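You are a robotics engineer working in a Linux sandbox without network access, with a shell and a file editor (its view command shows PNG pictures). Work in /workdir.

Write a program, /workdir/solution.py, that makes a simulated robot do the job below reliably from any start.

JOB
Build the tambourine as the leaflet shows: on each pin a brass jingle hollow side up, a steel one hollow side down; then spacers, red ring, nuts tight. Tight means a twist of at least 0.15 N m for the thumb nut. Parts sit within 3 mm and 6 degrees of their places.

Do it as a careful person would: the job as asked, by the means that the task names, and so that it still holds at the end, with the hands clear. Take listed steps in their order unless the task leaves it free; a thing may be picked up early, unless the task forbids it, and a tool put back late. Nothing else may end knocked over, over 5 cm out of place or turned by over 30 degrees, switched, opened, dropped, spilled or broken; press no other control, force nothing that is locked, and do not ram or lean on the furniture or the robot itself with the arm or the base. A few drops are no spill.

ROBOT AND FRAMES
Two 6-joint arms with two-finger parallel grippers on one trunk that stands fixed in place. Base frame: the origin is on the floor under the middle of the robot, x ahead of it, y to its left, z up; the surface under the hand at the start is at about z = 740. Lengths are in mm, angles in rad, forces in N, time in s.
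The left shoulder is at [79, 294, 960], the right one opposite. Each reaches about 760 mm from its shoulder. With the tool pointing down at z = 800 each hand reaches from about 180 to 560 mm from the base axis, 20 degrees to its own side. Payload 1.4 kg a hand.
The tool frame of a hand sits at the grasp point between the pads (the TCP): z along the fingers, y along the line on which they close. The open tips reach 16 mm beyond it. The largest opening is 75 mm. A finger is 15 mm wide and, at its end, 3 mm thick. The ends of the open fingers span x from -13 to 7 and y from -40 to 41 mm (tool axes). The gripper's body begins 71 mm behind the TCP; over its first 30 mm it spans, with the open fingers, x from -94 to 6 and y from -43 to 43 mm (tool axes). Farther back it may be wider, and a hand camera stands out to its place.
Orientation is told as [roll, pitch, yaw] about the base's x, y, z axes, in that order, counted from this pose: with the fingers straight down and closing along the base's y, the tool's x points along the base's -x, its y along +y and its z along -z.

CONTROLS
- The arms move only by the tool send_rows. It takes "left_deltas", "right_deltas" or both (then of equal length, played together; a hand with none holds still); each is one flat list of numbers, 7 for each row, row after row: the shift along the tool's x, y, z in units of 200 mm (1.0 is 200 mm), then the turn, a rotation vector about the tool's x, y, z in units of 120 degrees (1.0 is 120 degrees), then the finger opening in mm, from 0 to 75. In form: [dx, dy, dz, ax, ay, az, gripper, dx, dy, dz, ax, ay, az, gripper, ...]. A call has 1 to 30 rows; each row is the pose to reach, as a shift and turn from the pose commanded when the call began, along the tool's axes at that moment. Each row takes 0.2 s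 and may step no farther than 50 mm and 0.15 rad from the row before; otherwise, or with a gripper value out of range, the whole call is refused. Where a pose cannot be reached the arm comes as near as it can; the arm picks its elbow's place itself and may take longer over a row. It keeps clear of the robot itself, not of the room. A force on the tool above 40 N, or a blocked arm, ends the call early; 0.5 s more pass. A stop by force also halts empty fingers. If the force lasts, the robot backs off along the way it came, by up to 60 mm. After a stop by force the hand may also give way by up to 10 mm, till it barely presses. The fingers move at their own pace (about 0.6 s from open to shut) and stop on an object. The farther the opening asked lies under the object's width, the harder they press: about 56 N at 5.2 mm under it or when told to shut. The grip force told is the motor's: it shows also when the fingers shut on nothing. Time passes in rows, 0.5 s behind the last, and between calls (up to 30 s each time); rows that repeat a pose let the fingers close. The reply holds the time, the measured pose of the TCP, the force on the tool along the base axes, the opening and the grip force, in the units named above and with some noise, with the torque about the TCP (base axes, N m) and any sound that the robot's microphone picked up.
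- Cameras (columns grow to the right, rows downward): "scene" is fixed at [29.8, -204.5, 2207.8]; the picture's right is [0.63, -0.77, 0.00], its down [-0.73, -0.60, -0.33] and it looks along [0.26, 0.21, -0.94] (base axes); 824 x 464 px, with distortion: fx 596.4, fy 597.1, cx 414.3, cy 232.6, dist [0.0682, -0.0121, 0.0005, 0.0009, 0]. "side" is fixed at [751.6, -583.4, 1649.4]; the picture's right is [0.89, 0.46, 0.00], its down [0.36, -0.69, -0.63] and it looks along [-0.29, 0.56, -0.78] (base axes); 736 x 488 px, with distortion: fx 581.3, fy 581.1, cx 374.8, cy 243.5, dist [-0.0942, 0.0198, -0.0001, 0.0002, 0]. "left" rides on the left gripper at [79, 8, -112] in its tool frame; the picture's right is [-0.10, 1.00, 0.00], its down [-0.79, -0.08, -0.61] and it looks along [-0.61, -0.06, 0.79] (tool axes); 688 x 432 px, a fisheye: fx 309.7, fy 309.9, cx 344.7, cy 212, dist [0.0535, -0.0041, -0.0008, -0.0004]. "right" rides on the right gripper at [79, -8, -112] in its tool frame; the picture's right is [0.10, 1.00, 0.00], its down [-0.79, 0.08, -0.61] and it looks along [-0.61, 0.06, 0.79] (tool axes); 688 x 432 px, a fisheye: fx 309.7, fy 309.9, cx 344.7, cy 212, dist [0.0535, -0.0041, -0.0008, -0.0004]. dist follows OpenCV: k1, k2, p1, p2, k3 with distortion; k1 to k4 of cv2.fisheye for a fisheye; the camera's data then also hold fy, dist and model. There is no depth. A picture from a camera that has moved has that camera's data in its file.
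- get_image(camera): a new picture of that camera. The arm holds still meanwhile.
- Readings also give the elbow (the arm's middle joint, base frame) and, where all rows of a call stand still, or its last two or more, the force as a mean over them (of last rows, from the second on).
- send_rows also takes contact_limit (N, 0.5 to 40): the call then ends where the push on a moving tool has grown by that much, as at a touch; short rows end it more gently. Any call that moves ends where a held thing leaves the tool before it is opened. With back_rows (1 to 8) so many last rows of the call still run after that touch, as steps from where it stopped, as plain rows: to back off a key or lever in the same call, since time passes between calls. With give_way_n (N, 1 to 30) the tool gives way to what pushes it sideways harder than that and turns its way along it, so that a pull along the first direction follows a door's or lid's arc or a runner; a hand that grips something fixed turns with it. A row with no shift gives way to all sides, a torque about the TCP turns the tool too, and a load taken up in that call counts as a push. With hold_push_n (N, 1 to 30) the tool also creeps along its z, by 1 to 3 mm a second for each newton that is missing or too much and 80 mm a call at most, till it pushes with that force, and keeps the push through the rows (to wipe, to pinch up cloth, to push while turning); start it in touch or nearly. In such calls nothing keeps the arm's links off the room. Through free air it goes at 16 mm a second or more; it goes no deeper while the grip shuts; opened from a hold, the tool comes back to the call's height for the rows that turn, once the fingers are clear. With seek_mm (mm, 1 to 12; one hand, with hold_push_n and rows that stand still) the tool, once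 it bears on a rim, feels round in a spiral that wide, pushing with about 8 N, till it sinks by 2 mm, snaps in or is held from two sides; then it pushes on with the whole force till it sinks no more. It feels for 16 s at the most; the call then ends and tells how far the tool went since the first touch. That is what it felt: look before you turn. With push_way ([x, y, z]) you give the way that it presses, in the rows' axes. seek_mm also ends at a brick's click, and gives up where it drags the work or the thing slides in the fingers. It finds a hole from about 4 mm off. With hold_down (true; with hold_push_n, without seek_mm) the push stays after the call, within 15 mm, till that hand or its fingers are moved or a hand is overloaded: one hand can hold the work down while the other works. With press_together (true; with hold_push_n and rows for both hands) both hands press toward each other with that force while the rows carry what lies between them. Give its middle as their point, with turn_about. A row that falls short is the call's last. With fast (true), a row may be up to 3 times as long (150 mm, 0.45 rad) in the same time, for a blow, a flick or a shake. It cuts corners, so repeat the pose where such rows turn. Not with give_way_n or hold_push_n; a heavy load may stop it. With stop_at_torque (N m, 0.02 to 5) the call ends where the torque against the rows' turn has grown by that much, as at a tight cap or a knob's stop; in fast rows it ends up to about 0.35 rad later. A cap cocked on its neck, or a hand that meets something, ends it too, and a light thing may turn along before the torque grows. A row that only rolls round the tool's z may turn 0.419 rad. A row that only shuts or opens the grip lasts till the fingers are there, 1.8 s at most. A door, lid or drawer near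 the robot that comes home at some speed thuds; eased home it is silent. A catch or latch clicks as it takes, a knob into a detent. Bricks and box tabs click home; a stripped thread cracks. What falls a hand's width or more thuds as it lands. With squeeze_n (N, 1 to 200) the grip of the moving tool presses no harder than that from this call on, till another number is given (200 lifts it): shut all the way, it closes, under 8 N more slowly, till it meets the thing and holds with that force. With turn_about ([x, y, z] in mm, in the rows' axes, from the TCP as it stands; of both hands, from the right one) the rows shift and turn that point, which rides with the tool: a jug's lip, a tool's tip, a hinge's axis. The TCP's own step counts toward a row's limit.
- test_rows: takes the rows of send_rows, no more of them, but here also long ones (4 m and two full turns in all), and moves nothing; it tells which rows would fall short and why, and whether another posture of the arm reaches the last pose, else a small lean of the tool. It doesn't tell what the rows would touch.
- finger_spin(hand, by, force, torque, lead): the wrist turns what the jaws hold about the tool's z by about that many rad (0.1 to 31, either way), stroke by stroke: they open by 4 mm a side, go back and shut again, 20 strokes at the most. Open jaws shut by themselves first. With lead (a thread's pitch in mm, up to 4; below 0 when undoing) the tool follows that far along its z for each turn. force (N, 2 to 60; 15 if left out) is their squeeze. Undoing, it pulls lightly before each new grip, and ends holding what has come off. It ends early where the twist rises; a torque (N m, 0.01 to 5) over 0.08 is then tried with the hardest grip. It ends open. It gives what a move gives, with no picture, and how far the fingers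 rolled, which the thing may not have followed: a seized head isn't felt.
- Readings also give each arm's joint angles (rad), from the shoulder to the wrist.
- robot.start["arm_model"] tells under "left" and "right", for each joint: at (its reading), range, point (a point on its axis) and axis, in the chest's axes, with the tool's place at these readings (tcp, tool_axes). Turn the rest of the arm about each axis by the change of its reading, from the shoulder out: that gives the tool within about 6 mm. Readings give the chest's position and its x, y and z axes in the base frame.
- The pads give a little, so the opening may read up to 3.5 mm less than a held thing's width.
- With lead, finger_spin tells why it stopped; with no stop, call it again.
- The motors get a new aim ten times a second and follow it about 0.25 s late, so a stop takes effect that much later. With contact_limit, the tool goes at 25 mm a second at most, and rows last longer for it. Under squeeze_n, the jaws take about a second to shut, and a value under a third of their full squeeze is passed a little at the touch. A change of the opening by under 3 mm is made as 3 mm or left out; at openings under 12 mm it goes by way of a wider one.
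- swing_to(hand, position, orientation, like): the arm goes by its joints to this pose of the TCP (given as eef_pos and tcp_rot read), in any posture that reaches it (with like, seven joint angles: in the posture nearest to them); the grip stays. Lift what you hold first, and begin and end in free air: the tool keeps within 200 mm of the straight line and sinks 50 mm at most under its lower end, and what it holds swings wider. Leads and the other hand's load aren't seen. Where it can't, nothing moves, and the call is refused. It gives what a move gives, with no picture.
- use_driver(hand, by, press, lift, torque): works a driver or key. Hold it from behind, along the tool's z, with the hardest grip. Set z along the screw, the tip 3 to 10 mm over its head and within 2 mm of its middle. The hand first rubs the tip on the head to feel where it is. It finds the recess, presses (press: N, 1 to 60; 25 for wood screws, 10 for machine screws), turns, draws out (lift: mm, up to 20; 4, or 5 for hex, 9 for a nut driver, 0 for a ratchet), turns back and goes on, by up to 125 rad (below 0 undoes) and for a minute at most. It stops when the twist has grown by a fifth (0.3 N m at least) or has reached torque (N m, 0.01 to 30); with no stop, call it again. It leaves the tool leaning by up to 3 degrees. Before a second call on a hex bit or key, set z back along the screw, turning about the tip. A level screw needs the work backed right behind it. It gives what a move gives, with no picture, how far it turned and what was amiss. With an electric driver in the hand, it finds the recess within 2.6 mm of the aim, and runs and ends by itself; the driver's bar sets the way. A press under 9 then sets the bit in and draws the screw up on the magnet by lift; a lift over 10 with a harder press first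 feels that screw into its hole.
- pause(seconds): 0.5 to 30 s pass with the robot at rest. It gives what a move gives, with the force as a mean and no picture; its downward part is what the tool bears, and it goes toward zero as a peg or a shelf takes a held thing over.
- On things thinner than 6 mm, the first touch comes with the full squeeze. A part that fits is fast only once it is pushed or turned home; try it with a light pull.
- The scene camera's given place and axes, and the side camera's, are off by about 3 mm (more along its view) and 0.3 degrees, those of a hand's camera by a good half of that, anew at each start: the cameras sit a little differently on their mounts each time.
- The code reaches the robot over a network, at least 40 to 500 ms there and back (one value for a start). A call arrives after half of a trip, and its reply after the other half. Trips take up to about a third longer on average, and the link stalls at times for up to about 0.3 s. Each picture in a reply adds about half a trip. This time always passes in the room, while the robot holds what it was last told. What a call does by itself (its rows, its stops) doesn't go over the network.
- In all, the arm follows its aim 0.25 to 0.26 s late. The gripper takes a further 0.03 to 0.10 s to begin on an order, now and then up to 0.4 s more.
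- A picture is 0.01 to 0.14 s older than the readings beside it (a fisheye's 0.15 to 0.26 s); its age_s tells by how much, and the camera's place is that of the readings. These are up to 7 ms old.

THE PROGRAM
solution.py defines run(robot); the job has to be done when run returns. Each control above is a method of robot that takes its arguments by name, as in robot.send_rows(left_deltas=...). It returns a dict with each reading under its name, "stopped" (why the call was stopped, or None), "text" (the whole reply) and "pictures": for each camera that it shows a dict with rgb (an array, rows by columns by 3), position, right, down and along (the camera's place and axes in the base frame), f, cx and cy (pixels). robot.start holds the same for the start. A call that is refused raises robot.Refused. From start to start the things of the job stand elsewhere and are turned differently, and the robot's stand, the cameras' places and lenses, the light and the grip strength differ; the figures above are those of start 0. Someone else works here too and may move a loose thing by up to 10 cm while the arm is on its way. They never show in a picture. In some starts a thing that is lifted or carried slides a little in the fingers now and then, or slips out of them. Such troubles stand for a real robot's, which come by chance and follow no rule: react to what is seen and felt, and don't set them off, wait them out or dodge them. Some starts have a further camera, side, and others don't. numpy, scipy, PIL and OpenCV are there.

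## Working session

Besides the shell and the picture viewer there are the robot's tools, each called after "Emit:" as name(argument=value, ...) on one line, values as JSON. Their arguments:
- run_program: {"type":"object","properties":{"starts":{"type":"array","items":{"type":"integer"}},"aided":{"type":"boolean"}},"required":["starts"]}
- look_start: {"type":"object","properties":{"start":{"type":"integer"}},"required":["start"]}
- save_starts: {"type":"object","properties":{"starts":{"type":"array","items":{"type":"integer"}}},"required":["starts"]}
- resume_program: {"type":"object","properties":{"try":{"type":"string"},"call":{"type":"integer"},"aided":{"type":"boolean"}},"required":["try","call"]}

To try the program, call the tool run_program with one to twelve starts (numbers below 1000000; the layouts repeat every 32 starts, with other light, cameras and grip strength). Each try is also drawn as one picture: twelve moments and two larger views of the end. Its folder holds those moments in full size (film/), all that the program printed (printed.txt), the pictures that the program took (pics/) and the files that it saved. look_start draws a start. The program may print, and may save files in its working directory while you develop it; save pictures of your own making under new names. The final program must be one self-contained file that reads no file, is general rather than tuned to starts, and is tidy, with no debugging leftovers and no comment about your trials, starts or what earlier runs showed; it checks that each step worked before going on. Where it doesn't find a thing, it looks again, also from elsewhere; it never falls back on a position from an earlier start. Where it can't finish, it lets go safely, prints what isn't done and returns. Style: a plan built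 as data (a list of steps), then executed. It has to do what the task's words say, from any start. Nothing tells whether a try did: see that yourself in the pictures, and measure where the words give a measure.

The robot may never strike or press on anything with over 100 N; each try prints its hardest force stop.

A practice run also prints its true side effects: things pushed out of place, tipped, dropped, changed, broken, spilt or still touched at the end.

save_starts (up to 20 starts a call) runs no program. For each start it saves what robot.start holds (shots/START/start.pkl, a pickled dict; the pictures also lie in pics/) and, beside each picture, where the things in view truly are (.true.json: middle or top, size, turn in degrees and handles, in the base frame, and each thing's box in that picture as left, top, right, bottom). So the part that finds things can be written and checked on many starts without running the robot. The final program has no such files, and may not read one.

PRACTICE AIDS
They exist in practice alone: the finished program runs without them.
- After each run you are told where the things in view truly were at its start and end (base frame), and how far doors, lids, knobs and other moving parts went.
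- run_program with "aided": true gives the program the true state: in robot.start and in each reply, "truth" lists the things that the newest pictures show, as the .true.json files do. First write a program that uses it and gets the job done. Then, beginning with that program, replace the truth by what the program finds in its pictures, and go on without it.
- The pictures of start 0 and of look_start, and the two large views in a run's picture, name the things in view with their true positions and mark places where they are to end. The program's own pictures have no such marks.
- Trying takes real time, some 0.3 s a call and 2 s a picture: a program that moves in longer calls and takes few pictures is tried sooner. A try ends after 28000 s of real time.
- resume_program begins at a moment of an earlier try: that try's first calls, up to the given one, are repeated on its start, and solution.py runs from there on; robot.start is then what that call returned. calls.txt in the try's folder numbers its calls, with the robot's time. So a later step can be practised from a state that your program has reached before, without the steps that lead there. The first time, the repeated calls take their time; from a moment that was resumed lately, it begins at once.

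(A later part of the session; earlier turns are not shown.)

```bash
cd /workdir && cat src/20_view.py src/25_spot.py src/35_fallen.py; grep -n "^def \|^class " src/30_fit.py
```

```text
# ---------------------------------------------------------------------------------------- pictures

def sample(image, pixels):
    """Interpolated image values at an array (rows, columns, 2) of pixel positions."""
    pixels = pixels.astype(np.float32)
    return cv2.remap(image, pixels[..., 0], pixels[..., 1], cv2.INTER_LINEAR)


class View:
    """A picture with its camera's lens and place."""

    def __init__(self, picture):
        self.image = picture["rgb"].astype(np.float32)
        self.focal = np.array([picture["f"], picture["fy"]])
        self.middle = np.array([picture["cx"], picture["cy"]])
        self.dist = np.array(picture["dist"])
        self.fisheye = picture["model"] == "fisheye"
        self.p = np.array(picture["position"], float)
        self.R = Rotation.from_matrix(np.array([picture[k] for k in ("right", "down", "along")]).T).as_matrix()
        self.free = np.zeros(self.image.shape[:2], np.float32)
        self.free[3:-3, 3:-3] = 1
        if self.fisheye:
            rows, columns = np.indices(self.free.shape)
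            self.free[np.hypot(columns - self.middle[0], rows - self.middle[1]) > 335] = 0
        smooth = np.log(cv2.GaussianBlur(self.image, (0, 0), 0.8) + 6)
        green = smooth[..., 1] - smooth[..., 0]
        greens = green[(green > 0.17) & (self.free > 0)]
        self.matness = green / (np.median(greens) if greens.size > 500 else 0.35)

    def colours(self):
        return colours(self)

    def slopes(self):
        colour = np.log(cv2.GaussianBlur(self.image, (0, 0), 0.8) + 30)
        return [cv2.Sobel(colour, -1, *order) / 8 for order in ((1, 0), (0, 1))]

    def pixels(self, points):
        """Where points of the base frame lie in the picture."""
        X, k = (points - self.p) @ self.R, self.dist
        if self.fisheye:
            r = np.hypot(X[..., 0], X[..., 1]) + 1e-9
            t = np.minimum(np.arctan2(r, X[..., 2]), 1.8)
            scale = t * np.polyval([*k[3::-1], 1], t * t) / r
            return X[..., :2] * scale[..., None] * self.focal + self.middle
        x, y = X[..., 0] / X[..., 2], X[..., 1] / X[..., 2]
        r2 = np.minimum(x * x + y * y, 1.5)
        scale = np.polyval([k[4], k[1], k[0], 1], r2)
        return np.stack([x * scale + 2 * k[2] * x * y + k[3] * (r2 + 2 * x * x),
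                         y * scale + 2 * k[3] * x * y + k[2] * (r2 + 2 * y * y)], -1) * self.focal + self.middle

    def told_in(self, frame):
        """The same picture with its camera's place told in another frame (position, axes)."""
        view = copy.copy(self)
        view.p, view.R = frame[1].T @ (self.p - frame[0]), frame[1].T @ self.R
        return view

    def cover(self, mask, corners, margin):
        """Blank out in the mask what a convex body with these corners hides."""
        pairs = (corners[:, None] + corners[None]) / 2
        hull = cv2.convexHull(np.round(self.pixels(pairs.reshape(-1, 3))).astype(np.int32))
        cv2.fillConvexPoly(mask, hull, 0)
        cv2.polylines(mask, [hull], True, 0, 2 * margin + 1)


def gripper_bodies(opening):
    """Corners (tool frame) of the convex parts of the gripper: two fingers and the rail."""
    half = opening / 2
    finger = np.array([[x, half + y, z] for x, y, z in (
        (7, 0, 17), (7, 3, 17), (-5, 0, 17), (-5, 3, 17), (8, 0, -62), (8, 25, -62), (8, 22, -48),
        (-72, 0, -62), (-72, 25, -62))], float)
    wide = max(half + 25, 45)
    rail = np.array([[x, y, z] for x in (-94, 8) for y in (-wide, wide) for z in (-65, -100)], float)
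    return [finger, finger * [1, -1, 1], rail]


def plan_view(view, layer, centre, z, half, step):
    """A layer of the picture drawn onto the level plane z: values, their visibility, and the points."""
    grid = np.arange(-half, half + 1e-6, step)
    points = np.stack(np.broadcast_arrays(centre[0] + grid[:, None], centre[1] + grid[None], z), -1)
    pixels = view.pixels(points)
    return sample(layer, pixels), sample(view.free, pixels), points


def radii(half, step):
    grid = np.arange(-half, half + 1e-6, step)
    return np.hypot(grid[:, None], grid[None])


# ------------------------------------------------------------------------- spotting things roughly

def ramp(value, none, full):
    return np.clip((value - none) / (full - none), 0, 1).astype(np.float32)


def colours(view):
    """How much each pixel looks like each material, from 0 to 1."""
    smooth = np.log(cv2.GaussianBlur(view.image, (0, 0), 0.6) + 6)
    yellow, level, matness = smooth[..., 1] - smooth[..., 2], smooth[..., 1], view.matness
    mat = ramp(matness, 0.4, 0.7) * ramp(matness, 2.2, 1.6)
    wide = max(view.image.shape) / 30
    level = level - cv2.GaussianBlur(level * mat + 1e-3 * np.median(level), (0, 0), wide) / cv2.GaussianBlur(
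        mat + 1e-3, (0, 0), wide)
    plain = ramp(matness, 0.75, 0.45) * ramp(matness, -0.7, -0.35) * ramp(yellow, 0.45, 0.3)
    red = ramp(matness, -1.0, -2.0) * ramp(yellow, 1.0, 0.7)
    brass = ramp(yellow, 0.65, 0.95) * ramp(matness, 0.3, 0)
    wood = ramp(matness, 0.1, -0.25) * ramp(yellow, 0.25, 0.38) * (1 - brass) * (1 - red)
    return {"mat": mat, "red": red, "brass": brass, "ground": np.maximum(mat, wood),
            "dark": ramp(level, -0.5, -0.85) * (1 - red) * (1 - brass), "pale": plain * ramp(level, -0.75, -0.45),
            "dull": np.maximum(plain * ramp(level, 0.1, -0.3), ramp(level, -0.7, -1.0) * (1 - red) * (1 - brass))}


# kind: height seen, its colour and radii, the colour and radii of its surroundings
LOOKS = {
    "pin ring": (8, "dull", (79, 95), "mat", (50, 70)),
    "red ring": (8, "red", (79, 95), "mat", (50, 70)),
    "brass jingle": (21, "brass", (5, 19), "ground", (29, 39)),
    "steel jingle": (21, "pale", (5, 19), "ground", (29, 39)),
    "spacer": (9, "pale", (0, 7), "mat", (17, 25)),
    "nut": (11, "dark", (0, 9), "mat", (20, 28)),
}


def on_worktop(points):
    return (points[..., 0] > WORKTOP[0]) & (points[..., 0] < WORKTOP[1]) & (np.abs(points[..., 1]) < WORKTOP[2])


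def spot(view, kind, centre, reach, least=0.4):
    """Places within reach of the centre where the picture shows such a thing, the likeliest first."""
    height, colour, core, ground, around = LOOKS[kind]
    step = 4.0 if "ring" in kind else 2.0
    size = np.ceil(max(core[1], around[1]) / step) * step
    layers = np.dstack([view.colours[colour], view.colours[ground]])
    layers, free, points = plan_view(view, layers, centre, TABLE + height, reach + size, step)
    score, r = 1.0, radii(size, step)
    for index, (inner, outer) in enumerate((core, around)):
        kernel = (r >= inner) & (r <= outer)
        kernel = (kernel / kernel.sum()).astype(np.float32)
        seen = cv2.filter2D(free, -1, kernel, borderType=cv2.BORDER_CONSTANT)
        share = cv2.filter2D(layers[..., index] * free, -1, kernel, borderType=cv2.BORDER_CONSTANT) / np.maximum(
            seen, 0.25 if "ring" in kind else 0.6)
        score = score * (share if index == 0 else np.clip(share, 0, 1) ** (4 if ground == "mat" else 2))
    score = cv2.GaussianBlur(score * (norm(points[..., :2] - centre[:2], axis=2) < reach), (0, 0), 1)
    score *= on_worktop(points)
    places = []
    while score.max() > least:
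        best = points[np.unravel_index(score.argmax(), score.shape)]
        near = norm(points - best, axis=2)
        weights = np.clip(score - 0.7 * score.max(), 0, None) * (near < 10)
        places.append((at_height((points * weights[..., None]).sum((0, 1)) / weights.sum(), TABLE), score.max()))
        score[near < 1.2 * core[1] + 10] = 0
    return places


def spot_fallen(views, kind, known):
    """Places where the pictures show a patch of such a part's colour outside the known discs (place, radius)."""
    height, colour, (_, radius) = LOOKS[kind][:3]
    r, total, weight = radii(radius + 20, 2.0), 0, 1e-3
    kernels = [(mask / mask.sum()).astype(np.float32) for mask in (r <= radius, np.abs(r - radius - 14) <= 5)]
    for view in views:
        layer, free, points = plan_view(view, view.colours[colour], MIDDLE, TABLE + 0.7 * height, 680, 2.0)
        for place, size in known:
            free[norm(points[..., :2] - place[:2], axis=2) < size] = 0
        seen = [cv2.filter2D(free, -1, kernel) for kernel in kernels]
        core, around = (cv2.filter2D(layer * free, -1, kernel) / np.maximum(share, 0.6)
                        for kernel, share in zip(kernels, seen))
        total, weight = total + (core - 1.5 * around) * seen[0], weight + seen[0]
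    score, places = total / weight * on_worktop(points), []
    while score.max() > 0.2 and len(places) < 12:
        places.append((at_height(points[np.unravel_index(score.argmax(), score.shape)], TABLE), score.max()))
        score[norm(points[..., :2] - places[-1][0][:2], axis=2) < 40] = 0
    return places


# ---------------------------------------------------------------------- telling how a fallen part lies

def tilted(axis):
    """Axes whose z lies along this axis, reached by the shortest turn from upright."""
    across = np.cross(UP, axis) + [1e-9, 0, 0]
    return turn(across / norm(across) * np.arctan2(norm(across), axis[2]))


def on_sight_line(view, point, z):
    """The point at height z that lies behind or before this one in the picture."""
    return view.p + (point - view.p) * (z - view.p[2]) / (point[2] - view.p[2])


def holeness(view, radius):
    """How much each pixel looks like the middle of a hole with this radius (pixels)."""
    colour, contrast = np.log(cv2.GaussianBlur(view.image, (0, 0), 0.3 * radius) + 20), 0.8
    for step in np.round(1.7 * radius * ray(np.arange(8) * np.pi / 4)[:, :2]).astype(int):
        change = np.roll(colour, step, (0, 1)) - colour
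        contrast = np.minimum(contrast, np.maximum(change[..., 0], np.minimum(2 * np.ptp(change, axis=2), 0.2)))
    return (np.sqrt(contrast) * view.free).astype(np.float32)


def small_holes(views, radius, place, reach, count):
    """Holes near a place that all the pictures show, the clearest first; each as a point for every picture."""
    maps = [holeness(view, radius * view.focal[0] / norm(place - view.p)) for view in views]
    grid = np.arange(-reach, reach + 1, 1.5)
    points = place + np.stack(np.meshgrid(grid, grid, np.arange(0, 44, 2.0)), -1).reshape(len(grid), -1, 3)
    score = sum(sample(cv2.GaussianBlur(cv2.dilate(layer, np.ones((5, 5))), (0, 0), 1.5), view.pixels(points))
                for view, layer in zip(views, maps))
    sight = np.mean([(place - view.p) / norm(place - view.p) for view in views], axis=0)
    patch = np.stack(np.meshgrid(*[np.arange(-2.4, 2.5, 0.3)] * 2, [0]), -1).reshape(1, -1, 3)
    for _ in range(count):
        hole = points[np.unravel_index(score.argmax(), score.shape)]
        score[norm(np.cross(points - hole, sight), axis=2) < 10] = 0
        clear = [sample(layer, view.pixels(hole + patch))[0] for view, layer in zip(views, maps)]
        yield [hole + np.average(patch[0], 0, np.clip(one - 0.85 * one.max(), 1e-9, None)) for one in clear]


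def rim_support(view, centres, axes, radius):
    """How well the picture shows edges along circles with these middles and axes."""
    first = np.cross(axes, [0, 1, 0])
    first /= norm(first, axis=1)[:, None]
    angles = np.arange(48)[:, None] * np.pi / 24
    pixels = view.pixels(centres[:, None] + radius * (
        np.cos(angles) * first[:, None] + np.sin(angles) * np.cross(axes, first)[:, None]))
    along = np.roll(pixels, 1, 1) - np.roll(pixels, -1, 1)
    along /= norm(along, axis=2)[..., None]
    right, down = (sample(slope, pixels) for slope in view.slopes)
    across = (norm(right * along[..., 1:] - down * along[..., :1], axis=2)
              - norm(right * along[..., :1] + down * along[..., 1:], axis=2))
    free = sample(view.free, pixels)
    return (np.tanh(np.maximum(across, 0) / 0.12) * free).sum(1) / np.maximum(free.sum(1), 30)


def jingle_round(views, kind, holes, step):
    """The pose of the jingle that has its hole there: of all tilts and heights, those that its rim bears out."""
    leans = np.stack(np.meshgrid(*[np.arange(-0.7, 0.71, step)] * 2), -1).reshape(-1, 2)
    leans = leans[norm(leans, axis=1) < 0.72]
    axes = np.c_[leans, np.sqrt(1 - (leans ** 2).sum(1))]
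    axes, radius, best = np.vstack([axes, -axes]), PARTS[kind].radius, Pose(holes[0])
    for z in np.arange(max(TABLE - 2, holes[0][2] - 10), holes[0][2] + 11, 40 * step):
        centres = [on_sight_line(view, hole, z) - EYES[kind][0] * axes for view, hole in zip(views, holes)]
        support = np.mean([0.7 * rim_support(view, middles, axes, radius)
                           + 0.3 * rim_support(view, middles, axes, radius - 2)
                           for view, middles in zip(views, centres)], axis=0)
        if support.max() > best.share:
            best = Pose(np.mean(centres, axis=0)[support.argmax()], tilted(axes[support.argmax()]), support.max())
    return best


def in_all(views, kind, pose, spread, reaches):
    """A part's pose fitted to each of several pictures, and averaged."""
    fits = [see_part(view, kind, pose, spread, reaches) for view in views]
    shares = np.array([one.share for one in fits]) + 1e-3
    axis = np.average([one.R[:, 2] for one in fits], 0, shares ** 2)
    return Pose(np.average([one.t for one in fits], 0, shares ** 2), tilted(axis), shares.mean())


def fallen_jingle(views, kind, place, others):
    """The pose of a jingle that lies anyhow near a place and is none of the others, or None."""
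    options = []
    for holes in small_holes(views, EYES[kind][1], place, 70, 10):
        brass = any(coverage(view, "brass", Pose(hole), 5, 14) > 0.3 for view, hole in zip(views, holes))
        if brass == (kind == "brass jingle"):
            pose = jingle_round(views, kind, holes, 0.1)
            known = any(gap(pose.t, other) < 12 for other in others)
            options.append((pose.share - gap(pose.t, place) / 400 - 0.4 * known, len(options), holes))
    if not options or max(options)[0] < 0.3:
        return None
    pose = jingle_round(views, kind, max(options)[2], 0.05)
    fitted = in_all(views, kind, pose, [0.02, 0.02, 0.02, 4, 4, 4], (4, 3, 2, 2))
    return fitted if fitted.share > 0.6 else pose
5:class Pose:
24:def wall_outline(eye, radius, low, high, bevel, facing=1, count=120):
40:def join(*outlines):
44:def ring_outline(low=None, top=BLACK_HEIGHT, bevel=BLACK_BEVEL, hidden=()):
61:def black_edge(inside, outside, inside_matness, outside_matness):
65:def red_edge(inside, outside, inside_matness, outside_matness):
69:def find_edges(view, points, along, outward, reach, test):
98:def adjust(view, points, pixels, normals, weights, pose, prior, spread, scale):
116:def fit(view, outline, test, prior, spread, reaches, start=None, extra=None, fixed=()):
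134:def post_profile(view, pose, index, reach, bare=14.0):
154:def post_marks(view, pose, posts=range(9), bare=14.0):
169:def turn_to_posts(view, pose, posts=range(9), bare=14.0):
184:def hole_patch(view, pose, index, top):
198:def hole_marks(view, pose, holes=range(9), top=RED_HEIGHT):
210:def turn_to_holes(view, pose, top=RED_HEIGHT, holes=range(9)):
224:def turn_to_wide_holes(view, pose):
236:def coverage(view, colour, pose, inner, outer):
243:def turn_to_nuts(view, pose, studs, yaw):
254:def bead_outline(eye):
264:def part_outline(kind):
281:def eye_marks(view, pose, height, radius, reach=2.0):
299:def yellowness(colour):
303:def brass_edge(inside, outside, inside_matness, outside_matness):
307:def steel_edge(inside, outside, inside_matness, outside_matness):
312:def spacer_edge(inside, outside, inside_matness, outside_matness):
317:def nut_edge(inside, outside, inside_matness, outside_matness):
324:def see_part(view, kind, prior, spread, reaches):
```

```bash
cd /workdir && grep -h "capped \|lowered" runs/0*/log.txt | cut -c1-120 | tail -30; ls runs/033_start9; cat dev/pp.py; python - <<'E'
import json,glob
for s in (3,9):
    for f in sorted(glob.glob(f'/workdir/runs/033_start{s}/pics/*.json'))[-400:]:
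        pass
    print(sorted(glob.glob(f'/workdir/runs/033_start{s}/pics/*'))[-6:])
E
```

```text
870    lowered [-0.4 -1.2 28.1 -0.2 -0.9 28.  -0.6 -0.9 28.3] [-0.3  0.7  1.4]
876    capped 0.9427890345649581 329 5 [-0.3 -0.5 -1.2] [-0.1 -0.1 -0.2] {'name': 'top ring', 'centre': [340.0, 17.0, 77
895    lowered [ 0.5 -0.5 38.   0.8 -0.1 38.1  0.4 -0.  37.6] [ 2.3 -1.2  6. ]
901    capped 0.85 295 6 [0.6 1.1 0.2] [ 0.1  0.2 -0.5]
1151    lowered [-0.5 -0.6 27.6 -0.5 -0.6 27.4 -0.5 -0.6 27.5] [ 0.1 -0.3  2.4]
1157    capped 0.95 318 6 [ 0.2 -0.6 -0.4] [-0.2 -0.2 -0. ]
914    lowered [-0.3  0.1 37.8 -0.6  0.4 37.3 -0.7  0.1 38. ] [ 0.4 -0.5  6.3]
921    capped 0.83 298 6 [0.5 0.3 0.6] [-0.3  0.1  0.4]
870    lowered [-1.6 -1.8 33.  -1.6 -1.8 34.2 -1.6 -1.7 36.6] [0.2 1.4 1. ]
876    capped 0.95 322 6 [-1.8 -0.3 -1.2] [0.2 0.  0.1]
1165    lowered [-0.1  0.  28.  -0.2 -0.4 28.3  0.2 -0.3 28.2] [-1.1  0.9  1. ]
1173    capped 0.97 323 4 [-0.7 -0.3 -1.3] [-0.2 -0.1  0. ]
1003    lowered [-0.9  0.1 39.  -0.3  0.  38.  -0.5  0.7 37.8] [ 1.4 -0.6  6.6]
1010    capped 0.97 315 5 [-0.8 -0.2  0.8] [-0.3  0.  -0. ]
1024    lowered [-0.8 -2.1 27.7 -0.4 -1.2 27.3 -1.4 -1.3 27.6] [-0.3  1.2  1.3]
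1030    capped 0.97 320 4 [-1.1 -0.4 -0.2] [-0.2 -0.1 -0.2]
1053    lowered [-1.5 -1.  37.4 -1.3 -1.4 32.2 -1.2 -1.  33.6] [1.3 1.7 1.6]
1060    capped 0.91 333 7 [-1.3 -2.   3.7] [-4.1  1.4  0.2]
1014    lowered [-0.8 -1.2 36.7 -1.2 -0.3 32.1 -1.6 -1.  37.3] [ 2.4 -2.3  2.8]
1021    capped 0.8 270 5 [-1.3 -0.3  0.6] [ 0.  -0.   0.7]
939    lowered [-0.8  0.4 34.5 -0.8  0.4 36.4 -0.8  0.4 35.7] [ 1.2 -0.1  7.7]
947    capped 0.97 334 6 [-2.4  1.6  3.3] [ 2.9  2.7 -0.1]
calls.txt
film
film.png
log.txt
pics
printed.txt
records.pkl
solution.py
state_1.pkl
state_10.pkl
state_11.pkl
state_12.pkl
state_13.pkl
state_14.pkl
state_15.pkl
state_16.pkl
state_17.pkl
state_18.pkl
state_19.pkl
state_2.pkl
state_3.pkl
state_4.pkl
state_5.pkl
state_6.pkl
state_7.pkl
state_8.pkl
state_9.pkl
state_home.pkl
exec(open('/workdir/dev/lib.py').read())
# pp.py run time... : montage of the pictures taken nearest to these clock times
run=sys.argv[1]; C=[(int(l.split()[0]),float(l.split()[1])) for l in open(f'/workdir/runs/{run}/calls.txt') if 'get_image' in l]
ims=[]
for t in sys.argv[2:]:
    c=min(C,key=lambda c:abs(c[1]-float(t))); f=picpath(run,c[0]); print(c,f); ims.append(cv2.resize(gam(cv2.imread(f)),(688,432)))
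if len(ims)%2: ims.append(0*ims[0])
cv2.imwrite('/tmp/a.png',np.vstack([np.hstack(ims[k:k+2]) for k in range(0,len(ims),2)]))
['/workdir/runs/033_start3/pics/532_left.json', '/workdir/runs/033_start3/pics/532_left.png', '/workdir/runs/033_start3/pics/534_left.json', '/workdir/runs/033_start3/pics/534_left.png', '/workdir/runs/033_start3/pics/536_left.json', '/workdir/runs/033_start3/pics/536_left.png']
['/workdir/runs/033_start9/pics/488_left.json', '/workdir/runs/033_start9/pics/488_left.png', '/workdir/runs/033_start9/pics/490_left.json', '/workdir/runs/033_start9/pics/490_left.png', '/workdir/runs/033_start9/pics/492_left.json', '/workdir/runs/033_start9/pics/492_left.png']
```

```bash
cd /workdir && python dev/pp.py 033_start9 939 947 960 966 && grep -n "get_image" runs/033_start9/calls.txt | awk '$2>930 && $2<950' ; sed -n 400,408p runs/033_start9/calls.txt | cut -c1-150; sed -n 440,450p runs/033_start3/calls.txt | cut -c1-100
```

```text
(400, 939.7) /workdir/runs/033_start9/pics/449_left.png
(405, 947.0) /workdir/runs/033_start9/pics/454_left.png
(410, 960.2) /workdir/runs/033_start9/pics/460_left.png
(412, 966.4) /workdir/runs/033_start9/pics/462_left.png
398:398 936.2 s get_image
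400:400 939.7 s get_image
405:405 947.0 s get_image
400 939.7 s get_image
401 941.2 s send_rows
402 943.0 s send_rows
403 944.6 s send_rows
404 946.7 s send_rows
405 947.0 s get_image
406 950.5 s send_rows
407 950.8 s get_image
408 952.2 s get_image
440 1049.7 s get_image
441 1052.7 s send_rows
442 1053.0 s get_image
443 1054.5 s send_rows
444 1056.4 s send_rows
445 1058.1 s send_rows
446 1060.2 s send_rows
447 1060.6 s get_image
448 1064.9 s send_rows
449 1065.3 s get_image
450 1066.8 s get_image
```

View /tmp/a.png

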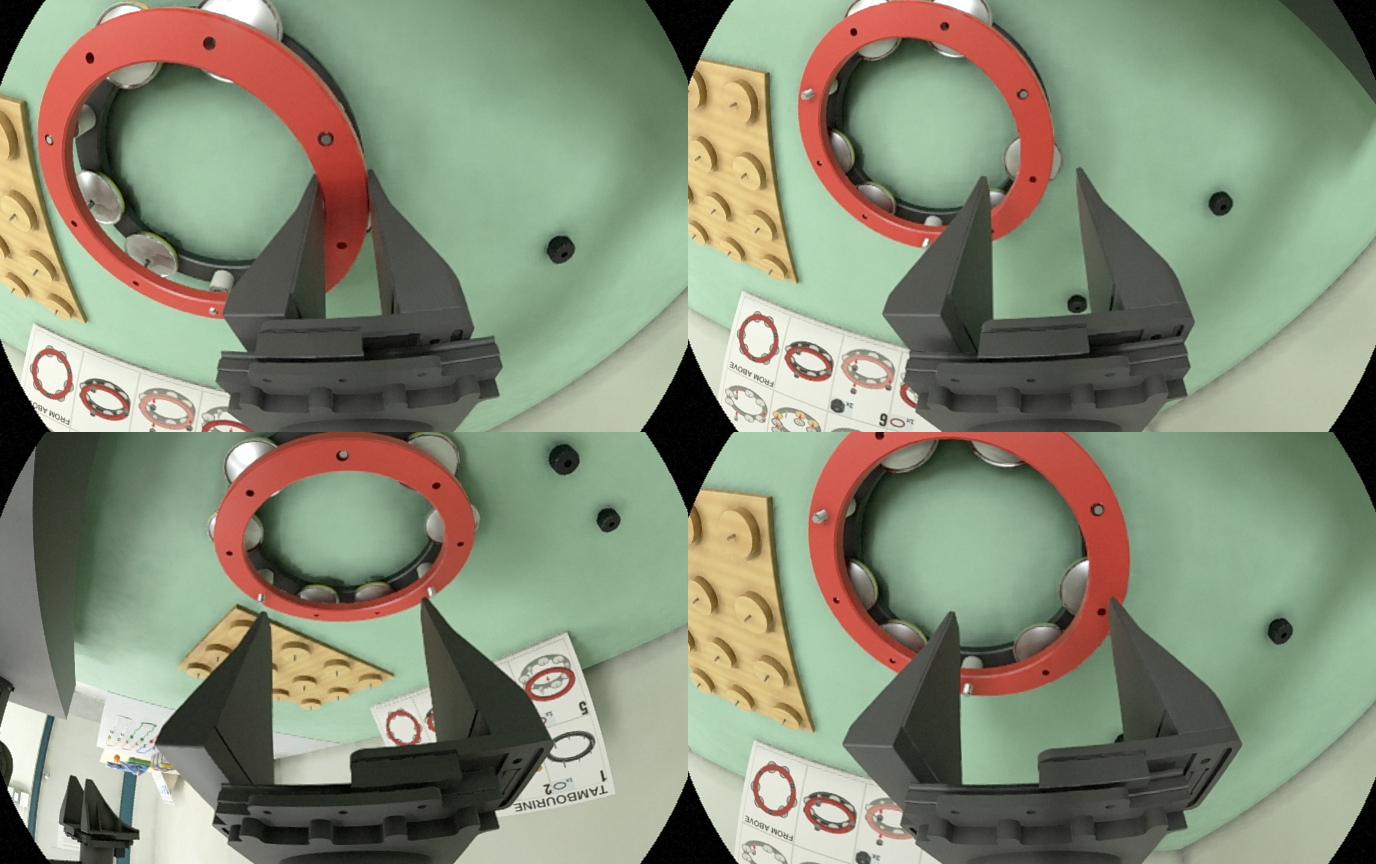

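```bash
cd /workdir && sed -n 1,24p src/30_fit.py && sed -n 236,325p src/30_fit.py && grep -h "seated steel" runs/033*/log.txt | awk '{print $6}' | sort -n | tr '\n' ' '
```

```text
# ------------------------------------------------------------------------ fitting outlines to edges

class Pose:
    """Place and axes of a part (origin on its axis, z along it), and how well a picture bears it out."""

    def __init__(self, t, R=np.eye(3), share=0.0, count=0, weight=None):
        self.t, self.R = np.array(t, float), R
        self.share, self.count, self.weight = share, count, weight

    def place(self, points):
        return points @ self.R.T + self.t

    def post(self, index, z):
        """Point at height z on one of the nine posts or holes of a ring."""
        return self.place(BOLT_CIRCLE * ray(index * POST_STEP) + z * UP)

    @property
    def yaw(self):
        return bearing(self.R[:, 0])


def wall_outline(eye, radius, low, high, bevel, facing=1, count=120):
def coverage(view, colour, pose, inner, outer):
    """How much of a level annulus round the pose shows this colour, as far as the picture shows it."""
    pixels = view.pixels(pose.place(np.linspace(inner, outer, 8)[:, None, None] * ray(np.arange(48) * np.pi / 24)))
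    free = sample(view.free, pixels)
    return (sample(view.colours[colour], pixels) * free).sum() / free.sum() if free.mean() > 0.4 else np.nan


def turn_to_nuts(view, pose, studs, yaw):
    """The pose turned, from about this yaw, till the nuts on these studs lie on those in the picture; how surely."""
    turns = np.radians(np.arange(-180, 180))
    pose = Pose(pose.t, pose.R @ turn((yaw - pose.yaw) * UP))
    dark = np.nan_to_num([coverage(view, "dark", Pose(pose.place(BOLT_CIRCLE * ray(angle) + (STUD_TOP + 3) * UP)), 2, 13)
                          for angle in turns])
    score = sum(np.roll(dark, -40 * index) for index in studs)
    best = (score - 0.1 * np.abs(turns)).argmax()
    return Pose(pose.t, pose.R @ turn(turns[best] * UP)), 3 * (score[best] - np.percentile(score, 75))


def bead_outline(eye):
    """Where a steel jingle's rounded rim stops showing as steel: on the near side it mirrors the ground."""
    out = ray(np.arange(120) * np.pi / 60)
    points, along = (PARTS["steel jingle"].radius - 1) * out, np.cross(UP, out)
    sight = (eye - points) / norm(eye - points, axis=1)[:, None]
    outward = np.cross(along, sight)
    outward /= norm(outward, axis=1)[:, None]
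    return points + outward * (0.8 - 0.45 * (out * sight).sum(1))[:, None], along, outward, np.ones(len(out))


def part_outline(kind):
    """Outline of a small round part: the edges of its wall, and the wall's flanks where it is tall."""
    radius, half = PARTS[kind][:2]
    radius, half, bevel = (radius, half, 0.0) if "jingle" in kind else (radius - 0.1, half - 0.1, 1.1)

    def outline(eye):
        points, along, outward, _ = wall_outline(eye, radius, -half, half, bevel, 1, int(40 + 3.5 * radius))
        edges = points, along, outward, np.ones(len(points))
        if "jingle" in kind or norm(eye[:2]) < 3 * radius:
            return edges
        out = np.repeat(ray(bearing(eye) + np.arccos(radius / norm(eye[:2])) * np.array([1, -1])), 6, axis=0)
        heights = np.tile(np.linspace(-0.7, 0.7, 6), 2)[:, None] * half
        return join(edges, (radius * out + heights * UP, 0 * out + UP, out, np.ones(12)))

    return bead_outline if kind == "steel jingle" else outline


def eye_marks(view, pose, height, radius, reach=2.0):
    """The middle of a small part's hole in the picture, as a mark for the fit."""
    step, size = 0.25, np.ceil(radius + 1.4)
    grid = np.arange(-reach - size, reach + size + 1e-6, step)
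    points = pose.place(np.stack(np.broadcast_arrays(grid[:, None], grid[None], height), -1))
    pixels = view.pixels(points)
    colour, r = np.log(sample(view.image, pixels) + 20), radii(size, step)
    inner, outer = (r < radius - 0.3), (r > radius + 0.3) & (r < size)
    kernel = (inner / inner.sum() - outer / outer.sum()).astype(np.float32)
    n = round(size / step)
    score = norm(cv2.filter2D(colour, -1, kernel), axis=2)[n:-n, n:-n]
    weights = np.clip(score - 0.8 * score.max(), 0, None)
    if score.max() < 0.15 or weights[1:-1, 1:-1].sum() < 0.97 * weights.sum():
        return []
    pixel = view.pixels((points[n:-n, n:-n] * weights[..., None]).sum((0, 1)) / weights.sum())
    return [([height * UP] * 2, [pixel] * 2, np.eye(2), [10.0] * 2)]


def yellowness(colour):
    return np.log((colour[..., 1] + 6) / (colour[..., 2] + 6))


def brass_edge(inside, outside, inside_matness, outside_matness):
    return (yellowness(inside) > 0.3) & (yellowness(inside) > yellowness(outside) + 0.12) & (inside_matness < 0.5)


def steel_edge(inside, outside, inside_matness, outside_matness):
    plain = (yellowness(inside) < 0.45) & (inside_matness > -0.6) & (inside_matness < 0.8)
    return plain & (np.ptp(outside, axis=-1) > np.ptp(inside, axis=-1) + 6)


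def spacer_edge(inside, outside, inside_matness, outside_matness):
    return ((inside[..., 0] > 1.1 * outside[..., 0]) | (outside_matness < 0.3)
            | (outside_matness > inside_matness + 0.25)) & (np.abs(inside_matness) < 1.0)


def nut_edge(inside, outside, inside_matness, outside_matness):
    return inside.max(-1) < 0.65 * outside.max(-1)


EDGES = {"brass jingle": brass_edge, "steel jingle": steel_edge, "spacer": spacer_edge, "nut": nut_edge}


def see_part(view, kind, prior, spread, reaches):
    return fit(view, part_outline(kind), EDGES[kind], prior, spread, reaches)
0.32 0.34 0.35 0.41 0.42 0.43 0.45 0.47 0.49 0.5 0.5 0.51 0.51 0.52 0.52 0.52 0.52 0.52 0.53 0.54 0.54 0.55 0.55 0.56 0.56 0.56 0.57 0.57 0.57 0.58 0.58 0.58 0.58 0.58 0.59 0.59 0.59 0.6 0.6 0.6 0.6 0.61 0.61 0.61 0.62 0.62 0.62 0.63 0.64 0.64 0.65 0.66 0.68 0.68 0.68 0.68 0.68 0.69 0.7 0.7 0.73 0.74 0.75 
```

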